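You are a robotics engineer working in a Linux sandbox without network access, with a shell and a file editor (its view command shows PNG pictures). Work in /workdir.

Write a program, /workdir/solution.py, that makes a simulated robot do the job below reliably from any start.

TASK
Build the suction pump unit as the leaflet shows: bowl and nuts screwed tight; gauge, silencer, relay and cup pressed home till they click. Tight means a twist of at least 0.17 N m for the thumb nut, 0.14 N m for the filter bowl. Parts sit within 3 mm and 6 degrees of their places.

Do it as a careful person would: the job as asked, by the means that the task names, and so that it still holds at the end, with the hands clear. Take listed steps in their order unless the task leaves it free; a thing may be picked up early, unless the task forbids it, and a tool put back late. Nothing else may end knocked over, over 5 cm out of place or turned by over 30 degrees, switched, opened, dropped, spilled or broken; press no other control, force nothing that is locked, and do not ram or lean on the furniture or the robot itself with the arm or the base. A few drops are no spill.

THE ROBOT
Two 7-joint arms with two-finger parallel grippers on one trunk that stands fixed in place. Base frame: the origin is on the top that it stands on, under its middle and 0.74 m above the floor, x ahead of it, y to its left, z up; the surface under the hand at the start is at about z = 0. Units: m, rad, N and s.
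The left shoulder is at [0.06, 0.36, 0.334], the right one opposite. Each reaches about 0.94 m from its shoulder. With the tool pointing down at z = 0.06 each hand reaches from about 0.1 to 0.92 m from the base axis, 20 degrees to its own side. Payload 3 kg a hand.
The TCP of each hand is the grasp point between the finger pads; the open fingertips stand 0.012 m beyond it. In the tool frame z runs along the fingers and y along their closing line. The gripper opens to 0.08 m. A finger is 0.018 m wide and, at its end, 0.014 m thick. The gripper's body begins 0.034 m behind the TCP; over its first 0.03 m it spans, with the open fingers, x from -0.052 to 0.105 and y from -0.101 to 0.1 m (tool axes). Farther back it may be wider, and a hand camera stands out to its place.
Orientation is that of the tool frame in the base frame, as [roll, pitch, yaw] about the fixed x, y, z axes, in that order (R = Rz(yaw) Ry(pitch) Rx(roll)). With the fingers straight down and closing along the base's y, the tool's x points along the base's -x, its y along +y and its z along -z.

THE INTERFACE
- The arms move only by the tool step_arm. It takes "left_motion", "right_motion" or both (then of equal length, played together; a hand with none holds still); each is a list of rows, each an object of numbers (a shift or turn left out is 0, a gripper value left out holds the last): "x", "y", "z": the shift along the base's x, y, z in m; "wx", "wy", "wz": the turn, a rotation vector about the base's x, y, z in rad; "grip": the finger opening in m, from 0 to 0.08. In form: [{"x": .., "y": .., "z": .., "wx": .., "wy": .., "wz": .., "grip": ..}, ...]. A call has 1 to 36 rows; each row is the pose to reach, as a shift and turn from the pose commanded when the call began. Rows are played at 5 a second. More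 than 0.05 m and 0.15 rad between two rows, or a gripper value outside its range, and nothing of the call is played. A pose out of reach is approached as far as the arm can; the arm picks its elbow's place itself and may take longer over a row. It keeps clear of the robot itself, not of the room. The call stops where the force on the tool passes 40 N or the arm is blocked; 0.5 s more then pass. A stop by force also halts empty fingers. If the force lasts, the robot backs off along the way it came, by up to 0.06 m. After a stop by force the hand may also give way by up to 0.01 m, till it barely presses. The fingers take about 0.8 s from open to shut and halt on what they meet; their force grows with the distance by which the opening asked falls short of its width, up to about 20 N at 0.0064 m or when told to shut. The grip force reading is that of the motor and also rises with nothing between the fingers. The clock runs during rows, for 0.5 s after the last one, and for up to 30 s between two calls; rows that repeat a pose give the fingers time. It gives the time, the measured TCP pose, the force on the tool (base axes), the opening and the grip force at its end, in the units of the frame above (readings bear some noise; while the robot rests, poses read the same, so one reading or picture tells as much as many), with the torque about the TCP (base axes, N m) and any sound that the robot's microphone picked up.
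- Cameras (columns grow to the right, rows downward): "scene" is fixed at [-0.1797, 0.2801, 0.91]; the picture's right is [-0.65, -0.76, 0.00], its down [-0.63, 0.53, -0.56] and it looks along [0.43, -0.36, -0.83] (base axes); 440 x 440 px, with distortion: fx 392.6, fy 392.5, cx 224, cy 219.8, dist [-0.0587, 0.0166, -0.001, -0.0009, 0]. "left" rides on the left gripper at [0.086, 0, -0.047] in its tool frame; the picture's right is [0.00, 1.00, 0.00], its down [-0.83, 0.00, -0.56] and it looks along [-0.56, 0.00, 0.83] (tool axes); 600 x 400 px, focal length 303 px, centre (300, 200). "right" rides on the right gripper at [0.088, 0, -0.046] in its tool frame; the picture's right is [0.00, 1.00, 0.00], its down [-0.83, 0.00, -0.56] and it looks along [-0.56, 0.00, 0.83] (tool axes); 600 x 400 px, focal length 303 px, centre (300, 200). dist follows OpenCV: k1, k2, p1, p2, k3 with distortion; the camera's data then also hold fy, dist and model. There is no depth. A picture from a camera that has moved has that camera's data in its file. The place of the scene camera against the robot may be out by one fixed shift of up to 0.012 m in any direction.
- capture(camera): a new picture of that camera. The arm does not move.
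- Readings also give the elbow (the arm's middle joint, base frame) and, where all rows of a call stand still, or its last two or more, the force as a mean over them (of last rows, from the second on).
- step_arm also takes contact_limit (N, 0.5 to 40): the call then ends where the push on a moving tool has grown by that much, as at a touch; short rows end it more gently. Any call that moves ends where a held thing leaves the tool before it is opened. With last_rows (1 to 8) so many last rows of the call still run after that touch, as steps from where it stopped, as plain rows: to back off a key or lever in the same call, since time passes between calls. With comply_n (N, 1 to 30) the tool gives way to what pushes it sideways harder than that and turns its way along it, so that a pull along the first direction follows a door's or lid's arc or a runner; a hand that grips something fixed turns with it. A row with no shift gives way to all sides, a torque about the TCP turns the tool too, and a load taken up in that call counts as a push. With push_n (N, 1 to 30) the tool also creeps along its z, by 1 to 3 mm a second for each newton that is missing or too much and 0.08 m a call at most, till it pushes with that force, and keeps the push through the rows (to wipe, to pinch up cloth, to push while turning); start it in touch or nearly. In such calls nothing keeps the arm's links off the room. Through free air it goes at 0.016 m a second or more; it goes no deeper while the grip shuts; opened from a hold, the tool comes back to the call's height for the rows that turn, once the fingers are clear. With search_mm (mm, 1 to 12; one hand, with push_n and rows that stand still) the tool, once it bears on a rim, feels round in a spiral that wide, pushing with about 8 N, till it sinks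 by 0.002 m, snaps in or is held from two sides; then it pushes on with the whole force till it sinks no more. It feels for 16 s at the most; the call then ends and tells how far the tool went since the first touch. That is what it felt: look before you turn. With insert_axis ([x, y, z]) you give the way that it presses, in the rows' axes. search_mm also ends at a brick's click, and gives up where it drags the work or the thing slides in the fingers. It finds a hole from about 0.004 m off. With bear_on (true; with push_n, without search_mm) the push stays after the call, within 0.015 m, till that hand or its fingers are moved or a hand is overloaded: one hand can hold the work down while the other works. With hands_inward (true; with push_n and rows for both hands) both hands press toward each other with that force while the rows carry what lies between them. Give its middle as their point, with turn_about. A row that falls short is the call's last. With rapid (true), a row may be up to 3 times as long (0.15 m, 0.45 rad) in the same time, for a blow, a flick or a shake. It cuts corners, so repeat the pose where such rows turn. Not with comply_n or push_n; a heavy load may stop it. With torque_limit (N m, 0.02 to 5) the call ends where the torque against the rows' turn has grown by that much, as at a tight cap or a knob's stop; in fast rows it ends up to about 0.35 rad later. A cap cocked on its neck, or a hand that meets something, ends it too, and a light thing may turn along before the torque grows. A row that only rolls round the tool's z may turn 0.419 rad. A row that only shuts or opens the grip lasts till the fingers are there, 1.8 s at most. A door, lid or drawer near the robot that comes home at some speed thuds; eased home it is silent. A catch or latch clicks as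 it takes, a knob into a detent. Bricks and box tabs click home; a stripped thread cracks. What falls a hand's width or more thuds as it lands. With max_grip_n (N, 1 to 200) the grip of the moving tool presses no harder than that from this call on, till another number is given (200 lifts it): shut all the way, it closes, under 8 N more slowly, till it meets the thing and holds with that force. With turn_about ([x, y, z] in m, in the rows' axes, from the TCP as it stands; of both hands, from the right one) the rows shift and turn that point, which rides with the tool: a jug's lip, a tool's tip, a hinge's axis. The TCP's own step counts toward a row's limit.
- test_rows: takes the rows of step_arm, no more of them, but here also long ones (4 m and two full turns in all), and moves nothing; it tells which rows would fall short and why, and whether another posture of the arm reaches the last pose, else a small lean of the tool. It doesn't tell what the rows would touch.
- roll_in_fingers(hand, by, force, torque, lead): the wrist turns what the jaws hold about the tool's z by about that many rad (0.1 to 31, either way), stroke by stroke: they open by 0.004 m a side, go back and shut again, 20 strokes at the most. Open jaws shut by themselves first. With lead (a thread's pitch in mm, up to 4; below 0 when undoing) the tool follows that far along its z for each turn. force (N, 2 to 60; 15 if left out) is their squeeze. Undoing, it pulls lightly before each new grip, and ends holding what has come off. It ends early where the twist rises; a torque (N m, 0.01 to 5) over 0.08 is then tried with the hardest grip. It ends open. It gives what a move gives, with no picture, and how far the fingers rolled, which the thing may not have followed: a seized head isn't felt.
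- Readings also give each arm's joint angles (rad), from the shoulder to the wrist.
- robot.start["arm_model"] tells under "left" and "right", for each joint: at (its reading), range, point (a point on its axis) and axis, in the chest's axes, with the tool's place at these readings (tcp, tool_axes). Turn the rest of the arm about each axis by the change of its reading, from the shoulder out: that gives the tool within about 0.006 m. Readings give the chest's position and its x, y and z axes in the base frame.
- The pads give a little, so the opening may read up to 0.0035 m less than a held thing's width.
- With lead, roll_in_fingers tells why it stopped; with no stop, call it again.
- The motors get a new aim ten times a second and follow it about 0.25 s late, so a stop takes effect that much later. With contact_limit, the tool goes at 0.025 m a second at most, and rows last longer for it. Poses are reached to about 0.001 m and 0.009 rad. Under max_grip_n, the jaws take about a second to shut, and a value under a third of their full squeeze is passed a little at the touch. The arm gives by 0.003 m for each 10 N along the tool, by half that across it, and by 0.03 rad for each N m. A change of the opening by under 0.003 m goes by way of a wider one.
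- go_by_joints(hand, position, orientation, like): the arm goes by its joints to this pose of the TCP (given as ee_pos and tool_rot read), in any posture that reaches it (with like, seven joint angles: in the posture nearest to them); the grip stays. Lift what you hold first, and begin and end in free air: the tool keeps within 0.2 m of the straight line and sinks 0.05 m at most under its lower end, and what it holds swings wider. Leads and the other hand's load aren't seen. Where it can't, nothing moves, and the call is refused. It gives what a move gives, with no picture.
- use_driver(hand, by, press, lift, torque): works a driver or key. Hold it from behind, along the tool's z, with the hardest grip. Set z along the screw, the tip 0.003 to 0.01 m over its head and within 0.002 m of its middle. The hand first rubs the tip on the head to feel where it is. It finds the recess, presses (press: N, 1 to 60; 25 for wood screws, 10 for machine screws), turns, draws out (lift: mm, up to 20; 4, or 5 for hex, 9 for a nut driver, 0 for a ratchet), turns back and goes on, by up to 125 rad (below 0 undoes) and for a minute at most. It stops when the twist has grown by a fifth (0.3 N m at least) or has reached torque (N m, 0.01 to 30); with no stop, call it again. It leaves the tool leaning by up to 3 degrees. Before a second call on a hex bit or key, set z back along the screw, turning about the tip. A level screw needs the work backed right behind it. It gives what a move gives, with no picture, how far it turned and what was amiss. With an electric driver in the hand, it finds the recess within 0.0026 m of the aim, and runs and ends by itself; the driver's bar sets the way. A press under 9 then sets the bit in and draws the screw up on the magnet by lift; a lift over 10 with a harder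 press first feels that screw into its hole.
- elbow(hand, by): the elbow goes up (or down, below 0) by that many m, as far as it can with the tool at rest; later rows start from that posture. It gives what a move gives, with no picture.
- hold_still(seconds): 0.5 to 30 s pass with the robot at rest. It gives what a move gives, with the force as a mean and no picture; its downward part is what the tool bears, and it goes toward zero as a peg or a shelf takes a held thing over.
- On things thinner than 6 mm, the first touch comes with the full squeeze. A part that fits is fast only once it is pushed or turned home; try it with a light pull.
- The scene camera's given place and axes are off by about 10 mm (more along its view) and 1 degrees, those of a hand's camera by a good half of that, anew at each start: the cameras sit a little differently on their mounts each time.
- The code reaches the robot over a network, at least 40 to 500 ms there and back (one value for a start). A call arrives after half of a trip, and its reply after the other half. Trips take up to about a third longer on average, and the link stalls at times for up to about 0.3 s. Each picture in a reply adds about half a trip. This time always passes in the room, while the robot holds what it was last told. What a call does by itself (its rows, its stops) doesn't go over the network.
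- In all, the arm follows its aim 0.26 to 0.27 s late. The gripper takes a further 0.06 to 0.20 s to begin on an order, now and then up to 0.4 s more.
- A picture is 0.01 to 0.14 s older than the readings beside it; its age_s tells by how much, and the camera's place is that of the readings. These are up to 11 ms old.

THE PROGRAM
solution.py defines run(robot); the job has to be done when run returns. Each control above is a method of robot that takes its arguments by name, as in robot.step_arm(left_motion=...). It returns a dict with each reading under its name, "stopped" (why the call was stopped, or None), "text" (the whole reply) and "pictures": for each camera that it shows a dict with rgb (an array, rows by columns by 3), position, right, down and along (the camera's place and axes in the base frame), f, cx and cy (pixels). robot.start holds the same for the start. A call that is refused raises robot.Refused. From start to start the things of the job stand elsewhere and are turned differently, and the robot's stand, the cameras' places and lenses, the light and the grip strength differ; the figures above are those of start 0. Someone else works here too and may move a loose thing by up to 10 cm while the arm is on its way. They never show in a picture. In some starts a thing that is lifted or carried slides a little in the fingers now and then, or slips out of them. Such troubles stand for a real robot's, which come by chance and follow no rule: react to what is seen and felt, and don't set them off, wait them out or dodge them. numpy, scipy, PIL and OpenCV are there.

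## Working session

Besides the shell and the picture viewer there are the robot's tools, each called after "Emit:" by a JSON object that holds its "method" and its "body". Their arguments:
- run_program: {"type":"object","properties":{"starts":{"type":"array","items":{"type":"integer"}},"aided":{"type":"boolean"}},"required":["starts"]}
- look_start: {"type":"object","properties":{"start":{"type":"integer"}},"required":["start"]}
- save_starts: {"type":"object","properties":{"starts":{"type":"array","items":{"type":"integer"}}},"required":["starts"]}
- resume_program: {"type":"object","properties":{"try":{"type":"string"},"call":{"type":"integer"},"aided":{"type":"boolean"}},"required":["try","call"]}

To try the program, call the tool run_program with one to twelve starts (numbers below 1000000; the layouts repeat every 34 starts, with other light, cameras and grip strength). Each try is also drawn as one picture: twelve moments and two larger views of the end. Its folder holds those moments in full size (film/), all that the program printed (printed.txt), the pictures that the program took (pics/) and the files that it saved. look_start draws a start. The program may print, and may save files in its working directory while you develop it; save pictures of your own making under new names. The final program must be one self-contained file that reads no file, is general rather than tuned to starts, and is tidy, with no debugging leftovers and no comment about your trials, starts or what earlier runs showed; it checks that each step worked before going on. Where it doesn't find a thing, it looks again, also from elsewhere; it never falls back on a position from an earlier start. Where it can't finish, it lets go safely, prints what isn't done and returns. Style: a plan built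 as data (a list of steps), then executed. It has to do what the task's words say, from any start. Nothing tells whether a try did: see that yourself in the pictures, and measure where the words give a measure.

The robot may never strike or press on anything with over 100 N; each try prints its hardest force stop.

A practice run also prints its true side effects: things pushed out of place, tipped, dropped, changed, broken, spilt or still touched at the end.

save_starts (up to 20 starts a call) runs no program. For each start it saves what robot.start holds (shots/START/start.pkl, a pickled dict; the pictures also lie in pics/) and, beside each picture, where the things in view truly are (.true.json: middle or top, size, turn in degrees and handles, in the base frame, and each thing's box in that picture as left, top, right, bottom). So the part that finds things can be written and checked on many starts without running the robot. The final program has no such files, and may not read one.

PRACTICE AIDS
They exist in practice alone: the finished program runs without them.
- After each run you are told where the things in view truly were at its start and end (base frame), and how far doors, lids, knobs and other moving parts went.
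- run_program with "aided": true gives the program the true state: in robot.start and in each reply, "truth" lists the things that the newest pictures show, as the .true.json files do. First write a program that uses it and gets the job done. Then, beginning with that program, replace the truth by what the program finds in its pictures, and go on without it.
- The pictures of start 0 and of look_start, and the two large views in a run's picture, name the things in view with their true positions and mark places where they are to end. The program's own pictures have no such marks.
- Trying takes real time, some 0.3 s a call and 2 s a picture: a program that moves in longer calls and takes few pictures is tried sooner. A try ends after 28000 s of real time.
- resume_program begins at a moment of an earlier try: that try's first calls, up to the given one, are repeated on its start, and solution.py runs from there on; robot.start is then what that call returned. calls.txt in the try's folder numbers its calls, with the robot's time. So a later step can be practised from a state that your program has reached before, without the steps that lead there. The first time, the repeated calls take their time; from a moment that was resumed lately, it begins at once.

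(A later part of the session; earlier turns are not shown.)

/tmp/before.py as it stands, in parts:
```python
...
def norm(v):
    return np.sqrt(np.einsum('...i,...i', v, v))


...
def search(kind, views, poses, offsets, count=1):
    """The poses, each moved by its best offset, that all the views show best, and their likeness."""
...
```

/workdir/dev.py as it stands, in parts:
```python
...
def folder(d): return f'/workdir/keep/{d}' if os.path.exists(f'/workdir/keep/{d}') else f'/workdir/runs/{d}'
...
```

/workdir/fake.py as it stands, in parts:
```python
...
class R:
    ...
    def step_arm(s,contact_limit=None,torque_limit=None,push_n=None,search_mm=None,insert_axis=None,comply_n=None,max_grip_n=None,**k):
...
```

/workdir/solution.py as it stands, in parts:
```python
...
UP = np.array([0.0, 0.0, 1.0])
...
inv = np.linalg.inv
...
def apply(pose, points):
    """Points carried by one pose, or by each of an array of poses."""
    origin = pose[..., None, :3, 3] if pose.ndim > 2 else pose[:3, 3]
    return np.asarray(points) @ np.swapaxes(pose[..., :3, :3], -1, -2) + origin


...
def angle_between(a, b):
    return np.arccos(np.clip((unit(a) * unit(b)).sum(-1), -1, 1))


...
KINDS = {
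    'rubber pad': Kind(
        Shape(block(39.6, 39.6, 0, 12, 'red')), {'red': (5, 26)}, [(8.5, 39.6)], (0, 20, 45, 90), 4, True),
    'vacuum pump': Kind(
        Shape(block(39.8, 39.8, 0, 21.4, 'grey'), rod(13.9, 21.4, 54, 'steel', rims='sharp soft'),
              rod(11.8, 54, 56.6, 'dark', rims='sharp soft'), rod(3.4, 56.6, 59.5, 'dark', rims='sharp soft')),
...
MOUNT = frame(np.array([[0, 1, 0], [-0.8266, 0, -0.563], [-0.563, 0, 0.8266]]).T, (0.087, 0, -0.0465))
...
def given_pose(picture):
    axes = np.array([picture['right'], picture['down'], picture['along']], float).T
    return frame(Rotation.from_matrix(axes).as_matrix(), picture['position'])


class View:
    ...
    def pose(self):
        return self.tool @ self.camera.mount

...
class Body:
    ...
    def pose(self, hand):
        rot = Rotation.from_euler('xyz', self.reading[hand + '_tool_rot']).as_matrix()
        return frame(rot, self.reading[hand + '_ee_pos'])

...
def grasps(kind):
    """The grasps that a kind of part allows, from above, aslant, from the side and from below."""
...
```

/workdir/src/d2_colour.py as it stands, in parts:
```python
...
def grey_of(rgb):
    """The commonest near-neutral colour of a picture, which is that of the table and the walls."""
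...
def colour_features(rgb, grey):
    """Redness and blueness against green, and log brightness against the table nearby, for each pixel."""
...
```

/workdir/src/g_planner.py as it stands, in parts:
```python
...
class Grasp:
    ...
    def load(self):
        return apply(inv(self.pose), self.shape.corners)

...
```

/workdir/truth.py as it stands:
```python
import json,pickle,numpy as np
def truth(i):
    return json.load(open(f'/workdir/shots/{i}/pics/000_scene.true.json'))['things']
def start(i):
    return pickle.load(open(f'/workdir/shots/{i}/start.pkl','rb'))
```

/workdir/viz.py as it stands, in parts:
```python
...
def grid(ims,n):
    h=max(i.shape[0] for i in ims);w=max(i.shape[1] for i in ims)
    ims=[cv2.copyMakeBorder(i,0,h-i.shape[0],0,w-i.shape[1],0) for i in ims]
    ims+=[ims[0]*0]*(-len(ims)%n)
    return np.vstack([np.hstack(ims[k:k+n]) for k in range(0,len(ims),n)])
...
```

View /workdir/pics/sheet.png

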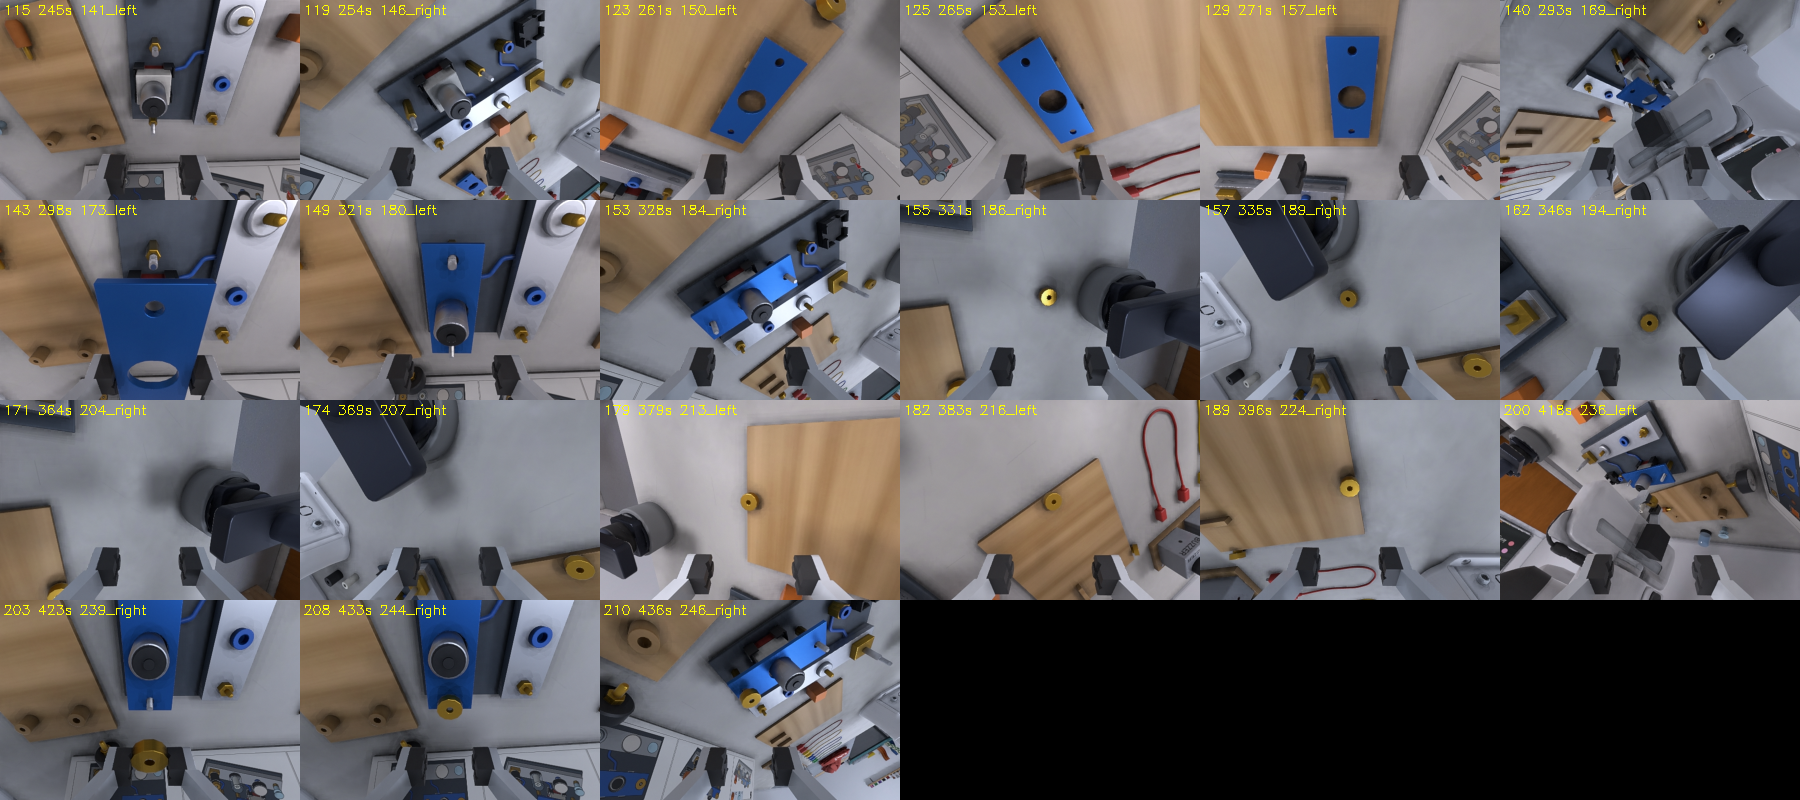

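```bash
cd /workdir; cat > t119.py <<'E'
from dev import *
D='/workdir/keep/038_start1031'
F=sorted([f for f in glob.glob(D+'/pics/*.png') if not os.path.basename(f).startswith('000')],key=lambda f:int(os.path.basename(f).split('_')[0]))
pts=[]
top=np.zeros((600,800,3));w=np.zeros((600,800))
X,Y=np.meshgrid(0.8-np.arange(600)*.002,0.8-np.arange(800)*.002,indexing='ij');P=np.dstack([X,Y,0*X])
for f in F:
    if int(os.path.basename(f).split('_')[0])<200: continue
    j=json.load(open(f[:-4]+'.json'));im=cv2.imread(f);rgb=im[...,::-1].copy()
    R=np.array([j['right'],j['down'],j['along']]);e=np.array(j['position'])
    r,b,l=colour_features(rgb,grey_of(rgb))
    m=((abs(r-.19)<.1)&(b<-.33)).astype(np.uint8)
    n,lab,st,c=cv2.connectedComponentsWithStats(m)
    for k in range(1,n):
        if st[k,4]<12: continue
        ray=np.array([(c[k,0]-j['cx'])/j['f'],(c[k,1]-j['cy'])/j['f'],1])@R
        if ray[2]>-.1: continue
        p=e+ray*(0.008-e[2])/ray[2];pts.append((p[0],p[1],os.path.basename(f),c[k],st[k,4]))
    L=(P-e)@R.T;u=L[...,0]/L[...,2]*j['f']+j['cx'];v=L[...,1]/L[...,2]*j['f']+j['cy']
    ok=(L[...,2]>0.05)&(u>0)&(u<599)&(v>0)&(v<285)
    ww=ok*(e[2]/norm(P-e))**8/norm(P-e)**2
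    top+=cv2.remap(im,u.astype(np.float32),v.astype(np.float32),1)*ww[...,None];w+=ww
top=(top/(w[...,None]+1e-12)*1.3).clip(0,255).astype(np.uint8);top=cv2.resize(top,None,fx=2,fy=2)
for x,y,*_ in pts: cv2.circle(top,(int((0.8-y)*1000),int((0.8-x)*1000)),1,(0,255,0),-1)
cv2.imwrite('pics/p119.png',top);pickle.dump(pts,open('/tmp/pts.pkl','wb'))
E
python3 t119.py
```

```text
(no output)
```

View /workdir/pics/p119.png

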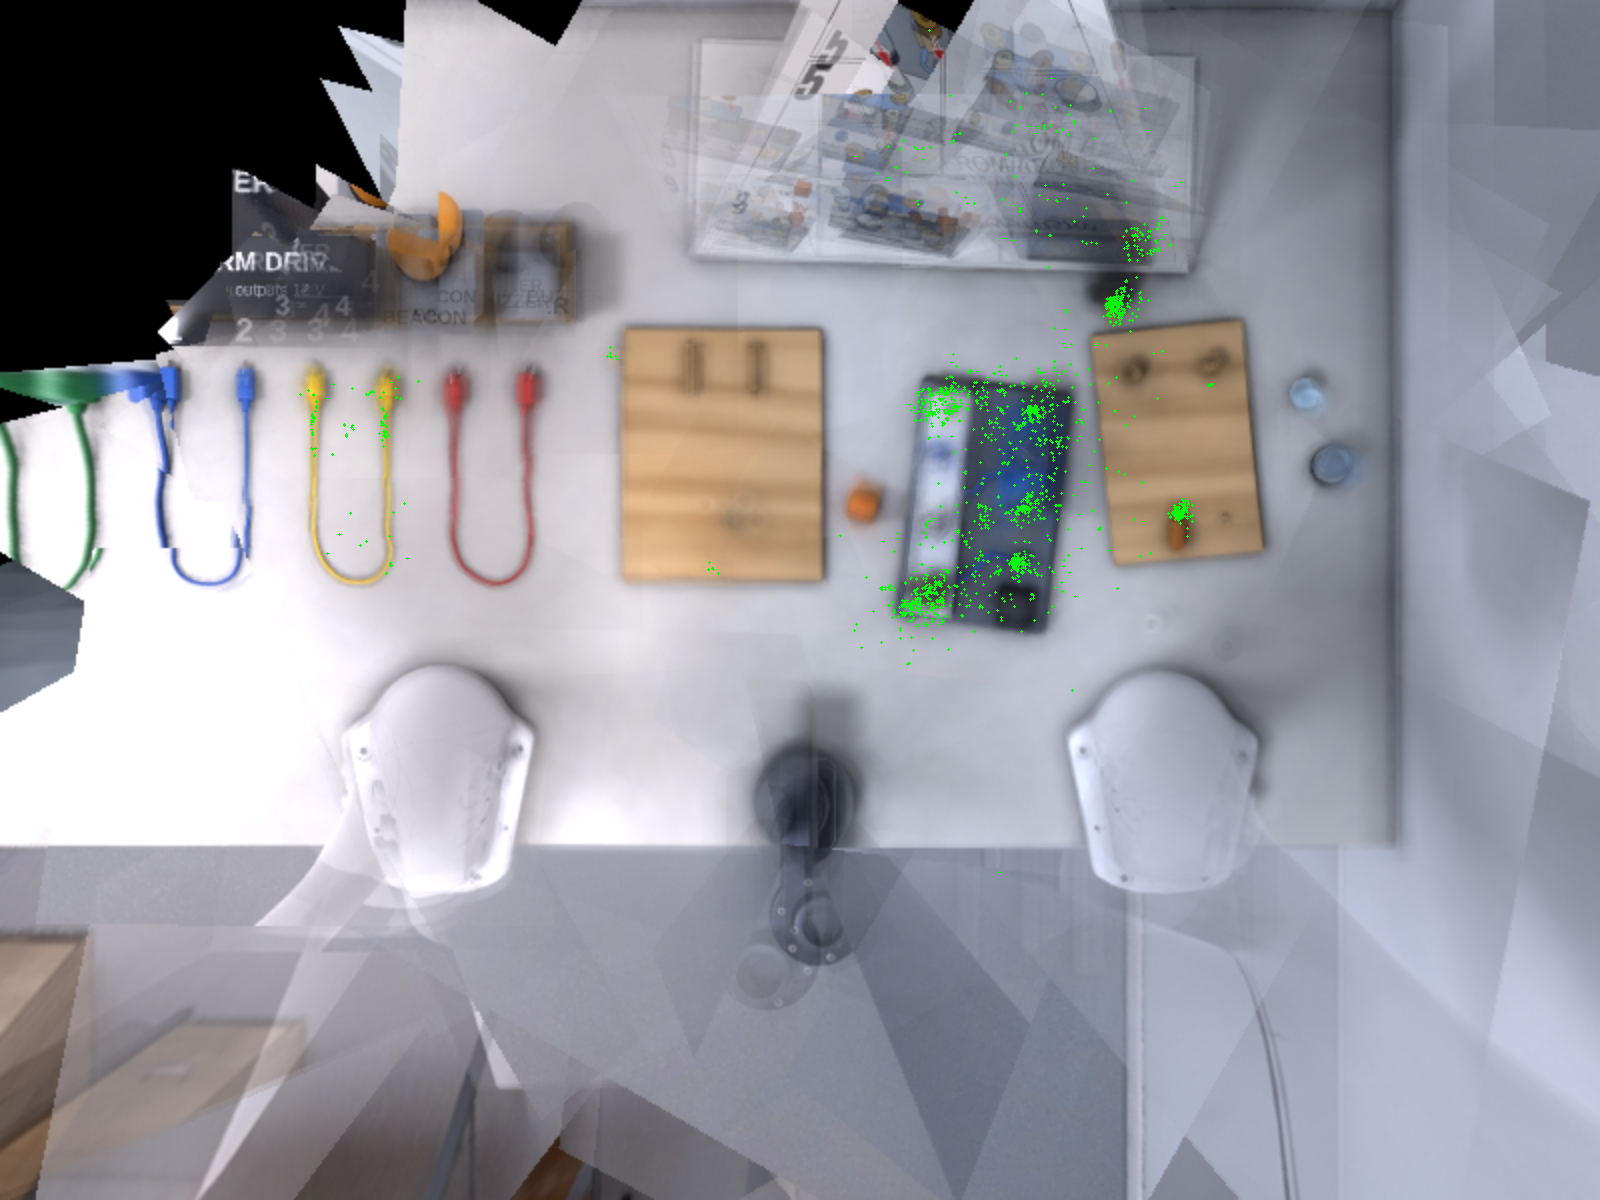

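```bash
cd /workdir; python3 - <<'E'
import pickle,cv2,numpy as np,json
from viz import grid
P=pickle.load(open('/tmp/pts.pkl','rb'));ims=[]
for x,y,f,c,a in P:
    if x<0.12 or (0.42<y<0.47 and 0.35<x<0.39 and len(ims)<4):
        print(round(x,3),round(y,3),f,c,a);im=cv2.imread('keep/038_start1031/pics/'+f);cv2.circle(im,tuple(c.astype(int)),14,(0,255,0),1);ims.append(im)
for f in ('204_right.png','207_right.png','213_left.png'): ims.append(cv2.imread('keep/038_start1031/pics/'+f))
cv2.imwrite('pics/p120.png',grid(ims,3))
E
```

```text
-0.073 -0.2 331_left.png [302.91666667 201.48958333] 96
-0.426 -0.537 336_right.png [299.28322217 303.06310929] 1949
0.367 0.421 479_left.png [558.72237197 229.02156334] 742
0.375 0.455 525_left.png [393.36416862 135.17993755] 2562
0.11 -0.272 891_right.png [223.97695853 279.49308756] 217
```

View /workdir/pics/p120.png

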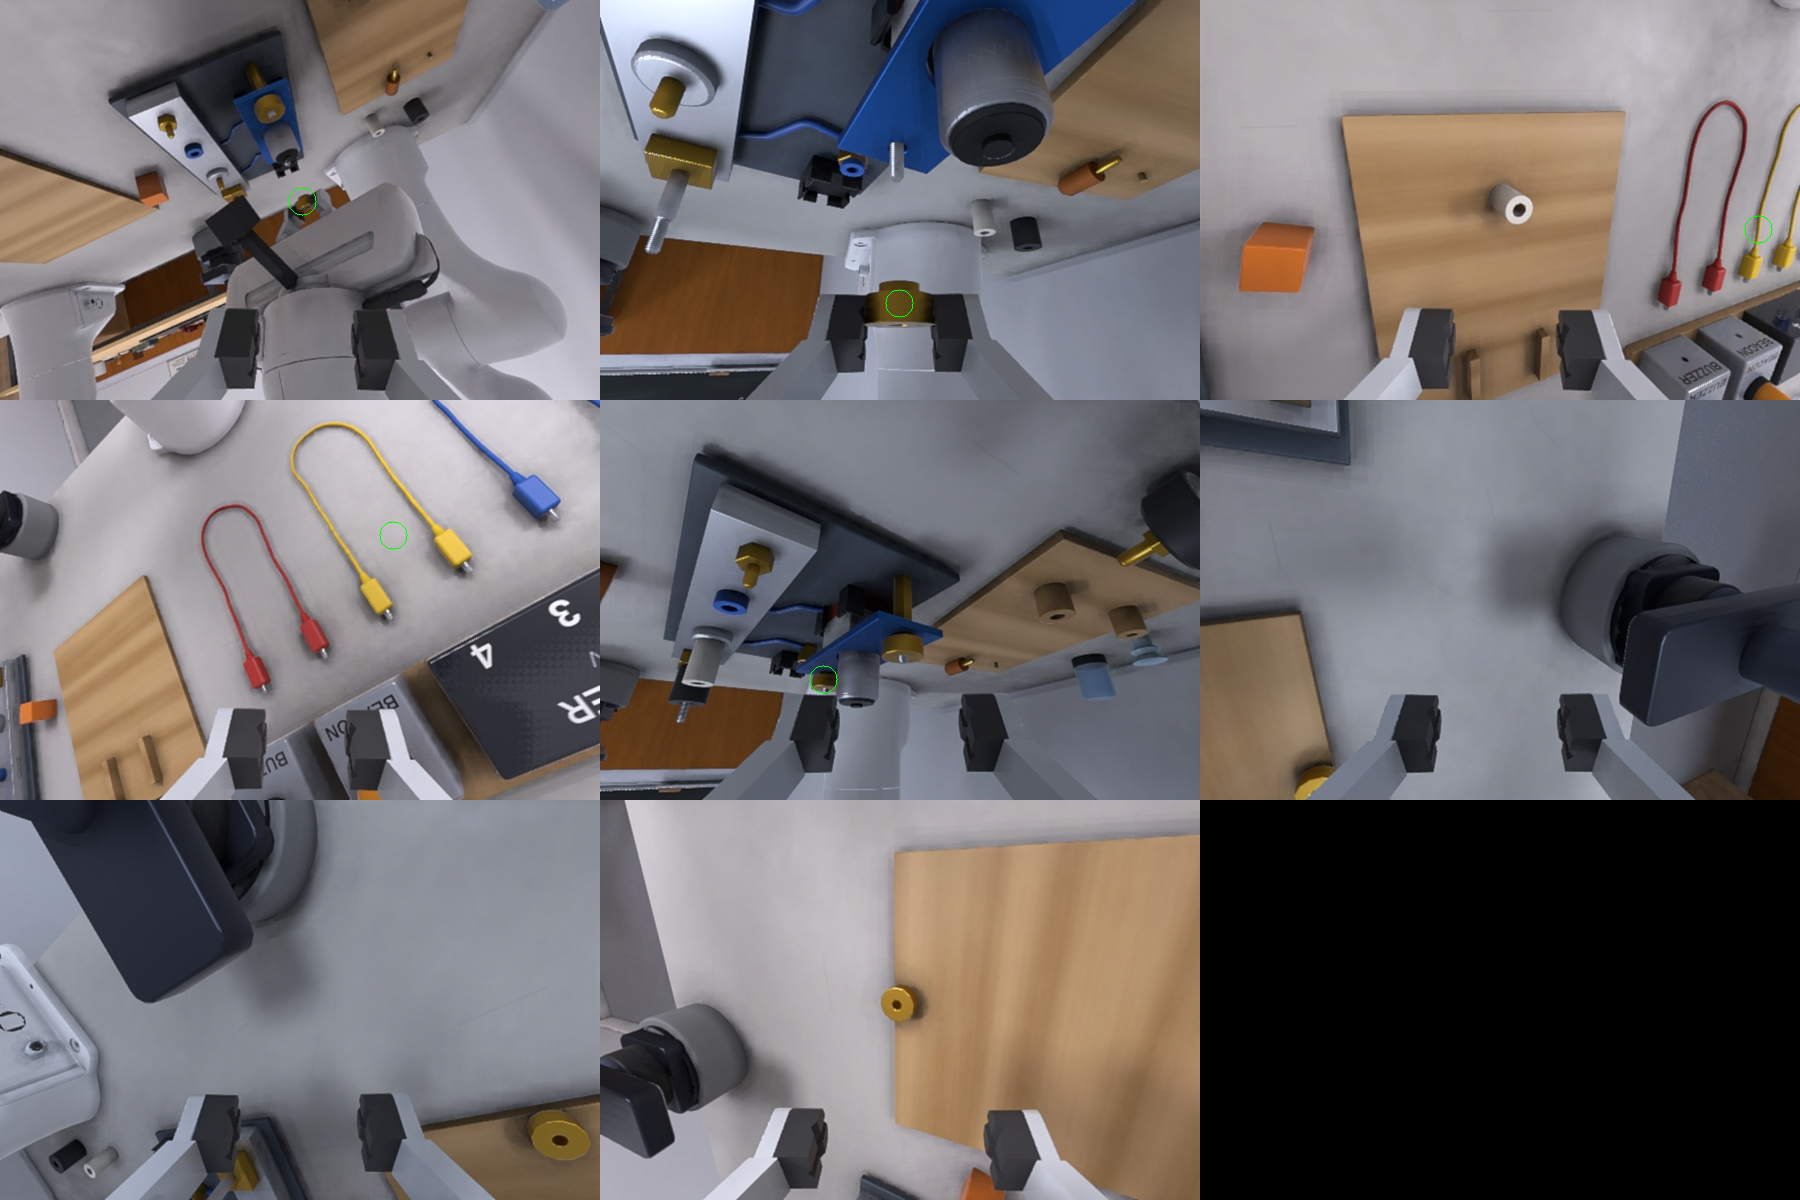

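```bash
cd /workdir; cat > t121.py <<'E'
import glob,re,numpy as np,os
for f in sorted(glob.glob('keep/0[23]*/log.txt')):
    if int(f[5:8])<27: continue
    L=open(f).read().split('\n')
    for i,l in enumerate(L):
        m=re.search(r'the ([a-z ]+) slipped out',l)
        if not m or 'slipped out' in L[i-1] or 'slipped out' in L[i-2]: continue
        name=m[1]
        j=max(k for k in range(i) if 'close_on' in L[k])
        rows=[x for x in L[j:i] if ' . ' in x]
        st=[x for x in rows if 'STOP' in x]
        p0=re.findall(r'\[([-\d. ]+)\]',L[j])[0]
        p=np.array(re.search(r'> \[(.*?)\]',st[0])[1].split(),float) if st else None
        nx=[x for x in L[i:] if 'close_on' in x and name in x]
        q=re.search(r'<.*?\[(.*?)\] (t\d+)',nx[0]) if nx else None
        print(f[5:18],l.split()[1],name,'from',p0,'stop',p,'#',rows.index(st[0]) if st else None,'next',q and (q[1],q[2]),'d',q and p is not None and round(np.linalg.norm((np.array(q[1].split(),float)-p)[:2])))
E
python3 t121.py
```

```text
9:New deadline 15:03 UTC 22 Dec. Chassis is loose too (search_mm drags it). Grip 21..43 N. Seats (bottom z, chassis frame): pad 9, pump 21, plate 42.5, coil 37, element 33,
027_start174/ 398 thumb nut from 465 37 15 stop [465.   36.2  70.8] # 0 next ('328 128 14', 't0') d 165
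027_start174/ 929 thumb nut from 414 -17 12 stop [415.4 -16.4  81.7] # 0 next ('425 16 7', 't179') d 34
027_start174/ 1407 thumb nut from 279 120 14 stop [278.4 119.2  80.5] # 0 next ('279 117 15', 't179') d 2
027_start177/ 863 filter element from 180 -454 15 stop [ 308.7 -466.6  121.3] # 1 next ('313 -438 17', 't90') d 29
027_start177/ 1106 thumb nut from 365 124 7 stop [ 385.3 -131.9  143. ] # 2 next ('427 -206 11', 't90') d 85
027_start177/ 1165 thumb nut from 427 -206 11 stop [ 427.2 -205.2   69.7] # 0 next ('419 -190 6', 't0') d 17
027_start180/ 1061 filter bowl from 465 -523 24 stop [ 465.6 -522.1  127.9] # 0 next ('490 -551 17', 't90') d 38
027_start184/ 1486 suction cup from 495 -524 12 stop [ 472.8 -231.1  129. ] # 1 next ('462 -464 12', 't85') d 233
029_start206/ 519 thumb nut from 133 113 7 stop [133.1 113.2 102.9] # 0 next ('209 -4 6', 't0') d 140
029_start229/ 913 thumb nut from 467 -105 7 stop [ 399.3 -444.4  121.7] # 1 next ('246 -277 15', 't0') d 227
030_start238/ 970 thumb nut from 280 83 15 stop [279.8  82.8  78.5] # 0 next ('279 83 15', 't0') d 1
030_start242/ 1402 vacuum gauge from 449 -317 30 stop [ 446.4 -315.4   98.9] # 0 next ('442 -293 30', 't92') d 23
030_start267/ 248 vacuum pump from 207 137 38 stop [206.9 134.8 100.9] # 0 next ('210 136 38', 't0') d 3
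035_start445/ 322 clamp plate from 430 -120 22 stop [ 430.  -118.8   61.9] # 0 next ('430 -121 23', 't0') d 2
035_start445/ 950 filter element from 499 -745 15 stop [ 500.7 -703.   134.4] # 1 next ('500 -728 15', 't0') d 25
035_start445/ 1618 suction cup from 132 -690 14 stop [ 171.8 -652.   132.6] # 2 next ('280 -554 22', 't180') d 146
035_start447/ 220 vacuum pump from 131 229 30 stop [296.7 -87.5 244.8] # 1 next ('173 90 25', 't80') d 216
035_start447/ 280 vacuum pump from 173 90 25 stop [291.8  29.8 163.7] # 2 next ('200 93 19', 't98') d 111
035_start447/ 1533 filter element from 403 -237 15 stop [ 403.4 -237.3   84.9] # 0 next ('430 -234 9', 't90') d 27
035_start447/ 2100 bronze silencer from 298 -517 22 stop [ 448.5 -227.5  240.3] # 2 next ('485 -196 8', 't90') d 48
035_start453/ 620 thumb nut from 228 88 15 stop [229.4  87.   60.5] # 0 next ('441 187 10', 't47') d 234
035_start453/ 1653 vacuum gauge from 497 -313 22 stop [ 482. -315.   71.] # 0 next ('488 -313 21', 't179') d 6
035_start453/ 1825 suction cup from 405 -500 14 stop [ 404.4 -500.   105.6] # 0 next ('423 -485 12', 't82') d 24
035_start461/ 825 thumb nut from 302 185 7 stop [302.4 183.1 108.5] # 0 next ('303 185 7', 't0') d 2
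035_start461/ 869 thumb nut from 303 185 7 stop [336.3 -49.8 175.7] # 2 next ('335 -79 8', 't16') d 29
035_start461/ 930 thumb nut from 335 -79 8 stop [334.2 -81.5 105.1] # 0 next ('379 -82 7', 't178') d 45
035_start475/ 526 thumb nut from 223 142 15 stop [223.  140.8  53. ] # 0 next ('354 162 15', 't0') d 133
035_start475/ 776 thumb nut from 414 213 7 stop [414.3 213.2 111.9] # 0 next ('224 142 15', 't0') d 203
```

```bash
cd /workdir; cat > t122.py <<'E'
from dev import *
D='keep/038_start1031/pics/'
ims=[]
for f in ('186_right','189_right','194_right','204_right','224_right'):
    j=json.load(open(D+f+'.json'));T=given_pose(j)@inv(MOUNT)
    print(f,T[:3,3],'z',T[:3,2],'y',T[:3,1],'tilt',np.degrees(angle_between(T[:3,2],-UP)).round())
    im=cv2.imread(D+f+'.png');P=np.array([0.105,-0.015,0.007]) if f[:3]!='224' else np.array([.228,.088,.015])
    L=apply(inv(given_pose(j)),P);u,v=(L[:2]/L[2]*j['f']+[j['cx'],j['cy']]).astype(int)
    ims.append(cv2.resize(im[v-50:v+50,u-50:u+50],None,fx=4,fy=4,interpolation=cv2.INTER_CUBIC))
cv2.imwrite('pics/p122.png',grid(ims,5))
for g in grasps(KINDS['thumb nut']):
    if g.slant<.6: print(round(np.degrees(g.slant)),(g.pose[:3,3]*1e3).round(1),g.cost)
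E
python3 t122.py; sed -n 441,452p solution.py; grep -n -E "105 -15|10[456] -1[456] " keep/035_start453/log.txt | cut -c1-220 | head -20; grep -c "fingers missed" keep/0[23]*/log.txt | grep -v ":0"
```

```text
186_right [ 0.152 -0.006  0.123] z [-0.381 -0.264 -0.886] y [-0.919  0.005  0.393] tilt 28.0
189_right [0.136 0.023 0.122] z [-0.417 -0.191 -0.889] y [ 0.462  0.798 -0.388] tilt 27.0
194_right [ 0.109 -0.011  0.121] z [-0.339 -0.36  -0.869] y [-0.731  0.682  0.003] tilt 30.0
204_right [ 0.153 -0.007  0.118] z [-0.373 -0.267 -0.889] y [-0.922 -0.001  0.387] tilt 27.0
224_right [0.229 0.088 0.123] z [-0.    -0.002 -1.   ] y [-0.985  0.174 -0.   ] tilt 0.0
30 [-0.5  0.  10.9] 0.03
30 [-2.   0.  13.5] 0.12
30 [-3.5  0.  16.1] 0.21
15 [-0.3  0.  11. ] 0.03
15 [-1.   0.  13.9] 0.12
15 [-1.8  0.  16.8] 0.21
0 [ 0.  0. 11.] 0.03
0 [ 0.  0. 14.] 0.12
0 [ 0.  0. 17.] 0.21
15 [ 0.3  0.  11. ] 0.03
15 [ 1.   0.  13.9] 0.12
15 [ 1.8  0.  16.8] 0.21
30 [ 0.5  0.  10.9] 0.03
30 [ 2.   0.  13.5] 0.12
30 [ 3.5  0.  16.1] 0.21
30 [-0.5  0.   6.4] 0.23
30 [-2.  0.  9.] 0.32
30 [-3.5  0.  11.6] 0.41000000000000003
15 [-0.3  0.   6.5] 0.23
15 [-1.   0.   9.4] 0.32
15 [-1.8  0.  12.3] 0.41000000000000003
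0 [0.  0.  6.5] 0.23
0 [0.  0.  9.5] 0.32
0 [ 0.   0.  12.5] 0.41000000000000003
15 [0.3 0.  6.5] 0.23
15 [1.  0.  9.4] 0.32
15 [ 1.8  0.  12.3] 0.41000000000000003
30 [0.5 0.  6.4] 0.23
30 [2. 0. 9.] 0.32
30 [ 3.5  0.  11.6] 0.41000000000000003
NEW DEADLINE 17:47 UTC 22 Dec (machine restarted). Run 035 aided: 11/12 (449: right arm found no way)
BALL_CENTRES = {'right': BALLS[:, 1:4] * MM, 'left': BALLS[:, 1:4] * MM * np.array([(1, -1, 1), (1, 1, -1)])[BALL_LINKS % 2]}
HAND_BALLS = np.array([(0, y, -64, 42) for y in (-75, -25, 25, 75)] + [
    (92, 0, -54, 26), (50, 0, -75, 22), (-35, 0, -63, 32), (0, 35, -10, 32), (0, -35, -10, 32)]) * MM
# The hand as boxes in the tool frame: x0, x1, y0, y1, z0, z1. A finger's y counts from its pad.
PALM_BOXES = [(-23, 23, -102, 102, -100, -34), (-31, 31, -45, 45, -100, -70), (-52, -20, -19, 19, -83, -42),
              (73, 107, -15, 15, -72, -35), (20, 80, -7, 7, -95, -58)]
FINGER_BOXES = [(-9, 9, 0, 14, -5, 12), (-9, 9, 4, 18, -11, -5), (-10, 10, 9, 22, -18, -11), (-10.5, 10.5, 10, 26, -34, -18)]
WRIST_BOXES = [(-44, 44, -44, 44, -215, -100), (-28, 28, -92, -40, -150, -98), (-20, 20, 40, 85, -135, -100)]
POLE = Thing('pole', Shape(
    Solid(rod(22, 100, 100, at=(-14, 0), sides=8).lower, rod(30, 900, 900, at=(-155, 0), sides=8).lower, 'dark'),
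    slab(-210, -70, -90, 90, 780, 1100, 'dark'), rod(54, 0, 45, 'grey', (-8, 0), sides=12),
    rod(48, 45, 80, 'dark', (-8, 0), sides=8), slab(-125, 64, -30, 30, 72, 110, 'dark'), spacing=1))
29: 51   97  17    lead 0.79 <thumb nut [105 -15 12] t18 y133 err[0.3 0.1 5.4] T0>
144:153  330  30    examine <thumb nut [105 -15 12] t18 y133 err[0.3 0.1 5.4] T0>
147:157  338  30     study <thumb nut [105 -15 12] t18 y133 err[0.3 0.1 5.4] T0> = (0.7648, <thumb nut [105 -15 7] t0 y102 err[0.0 0.2 -0.5]>)
149:157  338  31    = (<thumb nut [105 -15 7] t0 y102 err[0.0 0.2 -0.5]>)
150:157  338  31   = <thumb nut [105 -15 7] t0 y102 err[0.0 0.2 -0.5]>
152:157  338  34   make_room <thumb nut [105 -15 7] t0 y102 err[0.0 0.2 -0.5]> [394.9 -231.0 53.4]
154:157  338  39    pick <thumb nut [105 -15 7] t0 y102 err[0.0 0.2 -0.5]> r:None t45 c3.5
159:165  360  39     close_on right <thumb nut [105 -15 7] t0 y102 err[-0.3 0.4 -0.5]> [105.8 -12.8 17.8] None = g45/17.9/w24
keep/023_start100/log.txt:2
keep/023_start77/log.txt:2
keep/024_start125/log.txt:2
keep/024_start95/log.txt:2
keep/025_start140/log.txt:2
keep/025_start151/log.txt:2
keep/027_start177/log.txt:2
keep/027_start188/log.txt:2
keep/029_start220/log.txt:2
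keep/029_start226/log.txt:2
keep/030_start239/log.txt:3
keep/030_start244/log.txt:2
keep/030_start256/log.txt:2
keep/030_start262/log.txt:2
keep/030_start267/log.txt:2
keep/035_start445/log.txt:2
keep/035_start446/log.txt:2
keep/035_start449/log.txt:2
keep/035_start450/log.txt:2
```

```bash
cd /workdir; cat > t123.py <<'E'
import glob,re,numpy as np,os
for f in sorted(glob.glob('keep/0[23]*/log.txt')):
    if int(f[5:8])<27: continue
    L=open(f).read().split('\n');last=-9
    for i,l in enumerate(L):
        m=re.search(r'fingers missed the ([a-z]+ ?[a-z]*)',l)
        if not m or i-last<4: continue
        last=i;name=m[1].strip()
        g=[x for x in L[i-6:i] if 'grip 0.0' in x]
        p=[x for x in L[:i] if re.search(r' (pick|hand_over) ',x)][-1]
        nx=[x for x in L[i:] if 'study <'+name in x][:1]
        print(f[5:17],re.sub(' +',' ',p)[:120],'|',g and g[-1].split('>')[1].strip(),'|',nx and nx[0].split('=')[1][:80])
E
python3 t123.py; echo; grep -h "close_on.*thumb nut" keep/0[23]*/log.txt | grep -o -E "= g[0-9]+/[-0-9]+" | sort | uniq -c | sort -k1,1nr | head -30 | awk '{printf "%s:%s  ",$3,$1}'
```

```text
027_start177 448 1037 83 pick <thumb nut [291 137 6] t0 y-9 err[0.3 -0.3 -0.5]> l:g15/16.8/w23 t15 c1.2 | [292.7 135.5 18.7] F [-1.  0.  0.] o0.0 g16 | []
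027_start188 158 329 35 pick <thumb nut [462 -73 7] t1 y-35 err[0.3 -0.1 0.3]> l:g0/17.0/w23 t1 c0.2 | [461.6 -74.1 17.3] F [-1. -0. -1.] o0.0 g33 | []
029_start220  54 105 17 pick <rubber pad [203 5 12] t16 y174 err[-0.4 0.2 -0.3]> r:g0/15.5/w40 t16 c1.2 | [199.8 4.5 21.6] F [-0. -1.  0.] o0.1 g32 | []
029_start226 179 396 34 pick <clamp plate [280 -3 10] t0 y147 err[0.6 0.2 -0.5]> l:g0/13.0/w46 t0 c1.3 | [278.9 -3.3 20.5] F [-0.  0.  0.] o56.7 g1 STOP stopped in row 1 (left hand): the force on the tool passed its limit at 40 N (the readings are from after the | []
030_start239 905 2253 497 hand_over pass>g180/4.0/w7 c0.5 | [450.1 54.7 388.9] F [-0.  0.  0.] o13.9 g33 | []
030_start244  59 125 20 pick <rubber pad [157 -70 6] t0 y14 err[0.2 0.8 0.0]> l:g0/15.5/w40 t0 c0.8 | [156.6 -69.7 16.9] F [-0.  0. -0.] o0.0 g24 | []
030_start256 612 1388 94 pick <relay [113 -106 16] t0 y179 err[0.5 -0.5 -0.2]> l:g0/33.0/w25 t0 c1.0 | [112.9 -105.3 33.0] F [ 0. -0. -1.] o0.1 g33 | []
030_start262 161 350 31 pick <thumb nut [101 135 6] t0 y24 err[0.1 0.4 -0.5]> r:g0/17.0/w23 t0 c0.7 | [99.5 136.7 17.5] F [-0.  0.  0.] o0.2 g32 | []
030_start267  55 105 17 pick <rubber pad [162 -102 6] t0 y-173 err[0.4 0.0 0.0]> l:g0/15.5/w40 t0 c0.6 | [161.9 -101.8 15.7] F [ 0. -1. -1.] o0.0 g27 | []
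035_start445 415 868 57 pick <filter element [519 -664 15] t0 y-13 err[0.4 -0.3 0.0]> r:g15/20.0/w19 t15 c0.6 | [519.6 -663.9 19.4] F [0. 0. 0.] o0.0 g28 |  (0.03032, <filter element [506 -681 31] t21 y-88 err[7.1 64.1 16.5] T0>)
035_start446 242 499 42 pick <thumb nut [168 -126 7] t0 y-6 err[-0.2 -0.1 -0.5]> l:g0/17.0/w23 t0 c0.3 | [168.2 -125.7 16.6] F [-1. -1.  0.] o0.0 g16 |  (0.6512, <thumb nut [328 128 16] t1 y3 err[0.2 -0.4 0.6]>)
035_start449 323 715 45 pick <valve coil [330 -616 15] t0 y2 err[0.4 0.3 0.0]> r:g30/31.1/w28 t30 c1.4 | [332.9 -614.2 31.6] F [ 2.  0. -0.] o0.1 g25 |  (0.02191, <valve coil [343 -633 34] t76 y9 err[-45.6 9.3 18.5] T0>)
035_start450 632 1411 89 pick <suction cup [325 -486 22] t0 y18 err[0.2 0.4 0.0]> r:g15/25.0/w27 t15 c0.9 | [324.8 -484.2 32.5] F [-1.  0. -0.] o0.3 g24 |  (0.012, <suction cup [320 -490 22] t0 y19 err[28.7 48.4 0.0]>)

g0/17:47  g0/16:38  g15/17:22  g0/18:18  g0/15:16  g15/16:16  g15/15:8  g0/13:7  g0/14:6  g15/18:6  g30/16:6  g0/19:3  g179/-0:3  g30/15:3  g178/-0:2  g91/6:2  g0/11:1  g1/13:1  g104/7:1  g105/7:1  g105/8:1  g15/13:1  g15/19:1  g164/-0:1  g165/-3:1  g179/-1:1  g179/-2:1  g180/-1:1  g180/-2:1  g30/17:1  
```

View /workdir/pics/p122.png

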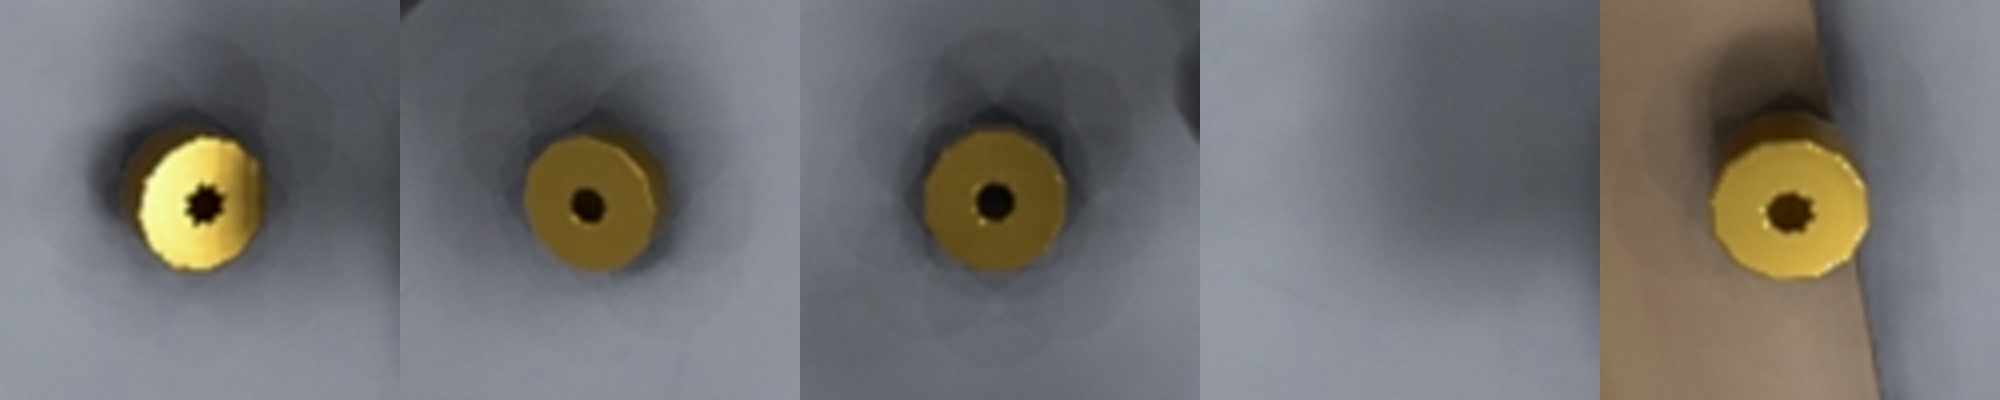

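```bash
cd /workdir; cat > t124.py <<'E'
from dev import *
for d,n in (('027_start177',448),('027_start188',158),('030_start262',161),('035_start446',242)):
    seen=[]
    for s in load(folder(d)+'/shots.pkl'):
        if n-10<s['n']<n+60:
            for t in s['truth'] or []:
                if t['name']=='thumb nut' and t['centre'][2]<.03 and list(t['centre']) not in seen: seen.append(list(t['centre']));print(d,s['n'],t['centre'],t.get('tilt'))
E
python3 t124.py; cat > solution.py <<'E'
def run(robot):
    def show(tag, r):
        print(tag, r.get('right_ee_pos'), r.get('right_tool_rot'), r.get('right_opening'), r.get('right_grasp_force'), r.get('right_force'), r.get('stopped'), r.get('heard'),
              [(t['centre'], t.get('tilt')) for t in r.get('truth') or [] if t['name'] == 'thumb nut'])
    show('start', robot.start)
    show('cap', robot.capture(camera='right'))
    show('shut', robot.step_arm(right_motion=[{'grip': 0.0}], max_grip_n=200))
    show('cap', robot.capture(camera='right'))
    show('scene', robot.capture(camera='scene'))
    show('still', robot.hold_still(seconds=2))
    show('cap', robot.capture(camera='right'))
E
```

```text
027_start177 442 [0.291, 0.137, 0.007] 0
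027_start177 459 [0.365, 0.124, 0.007] 0
027_start177 487 [0.427, -0.206, 0.011] 90
027_start188 150 [0.462, -0.073, 0.007] 0
027_start188 150 [0.4, -0.062, 0.007] 0
027_start188 150 [0.238, -0.019, 0.015] 0
027_start188 173 [0.4, -0.11, 0.007] 0
030_start262 154 [0.291, 0.014, 0.015] 0
030_start262 154 [0.101, 0.135, 0.007] 0
030_start262 154 [0.299, 0.225, 0.007] 0
030_start262 178 [0.107, 0.208, 0.007] 0
035_start446 234 [0.328, 0.128, 0.015] 0
035_start446 234 [0.168, -0.126, 0.007] 0
035_start446 257 [0.101, -0.163, 0.007] 0
```

Emit:
{"method": "resume_program", "body": {"try": "038_start1031", "call": 165, "aided": true}}

```text
start 1031: the program ran to its end; ended at 356 s after 6 calls; force stops 0; side effects: none; picture: runs/039_start1031/film.png
truly, at the start (base frame, m): pump chassis middle [0.299, -0.18, 0.041], turned 175.0 degrees; rubber pad middle [0.077, 0.149, 0.006], turned 19.0 degrees; vacuum pump middle [0.343, 0.101, 0.038], turned 14.0 degrees; clamp plate middle [0.43, 0.08, 0.023], turned -90.0 degrees; filter element middle [0.183, -0.357, 0.015], turned 92.0 degrees; thumb nut middle [0.105, -0.015, 0.007], turned -28.0 degrees; thumb nut middle [0.441, 0.187, 0.01], turned 120.0 degrees; thumb nut middle [0.228, 0.088, 0.015], turned 159.0 degrees; filter bowl middle [0.335, -0.529, 0.024], turned 0.0 degrees; vacuum gauge middle [0.497, -0.313, 0.021], turned -87.0 degrees; bronze silencer middle [0.276, -0.376, 0.016], turned -91.0 degrees; relay middle [0.293, -0.06, 0.016], turned -107.0 degrees; suction cup middle [0.405, -0.499, 0.014], turned -66.0 degrees; leaflet middle [0.643, -0.142, 0.154], turned -92.0 degrees; small parts board middle [0.358, -0.376, 0.014], turned -84.0 degrees; large parts board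 middle [0.345, 0.08, 0.01], turned -90.0 degrees
truly, at the end (base frame, m): pump chassis middle [0.296, -0.18, 0.041], turned 174.0 degrees; clamp plate middle [0.343, -0.227, 0.045], turned -6.0 degrees; thumb nut middle [0.441, 0.187, 0.01], turned 120.0 degrees; vacuum gauge middle [0.497, -0.313, 0.021], turned -87.0 degrees; large parts board middle [0.345, 0.08, 0.01], turned -90.0 degrees; red lead middle [0.293, 0.31, 0.003]; red plug middle [0.41, 0.274, 0.008], turned -90.0 degrees; small parts board middle [0.358, -0.376, 0.014], turned -84.0 degrees
start [0.1078, -0.012, 0.0178] [-3.14, -0.527, -2.321] 0.0402 0.0 [0.2, 0.2, -0.2] None None [([0.021, 0.001, 0.007], 0), ([0.441, 0.187, 0.01], 48), ([0.228, 0.088, 0.015], 0)]
cap None None None None None None None [([0.021, 0.001, 0.007], 0), ([0.441, 0.187, 0.01], 48), ([0.228, 0.088, 0.015], 0)]
shut [0.1078, -0.012, 0.0179] [-3.14, -0.527, -2.321] 0.0001 33.4 [0.3, 0.1, -0.5] None None [([0.021, 0.001, 0.007], 0), ([0.441, 0.187, 0.01], 48), ([0.228, 0.088, 0.015], 0)]
cap None None None None None None None [([0.021, 0.001, 0.007], 0), ([0.441, 0.187, 0.01], 48), ([0.228, 0.088, 0.015], 0)]
scene None None None None None None None [([0.441, 0.187, 0.01], 48)]
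still [0.1078, -0.012, 0.0179] [-3.14, -0.527, -2.321] 0.0001 33.4 [0.4, -0.1, 0.5] None None [([0.441, 0.187, 0.01], 48)]
cap None None None None None None None [([0.441, 0.187, 0.01], 48)]
```

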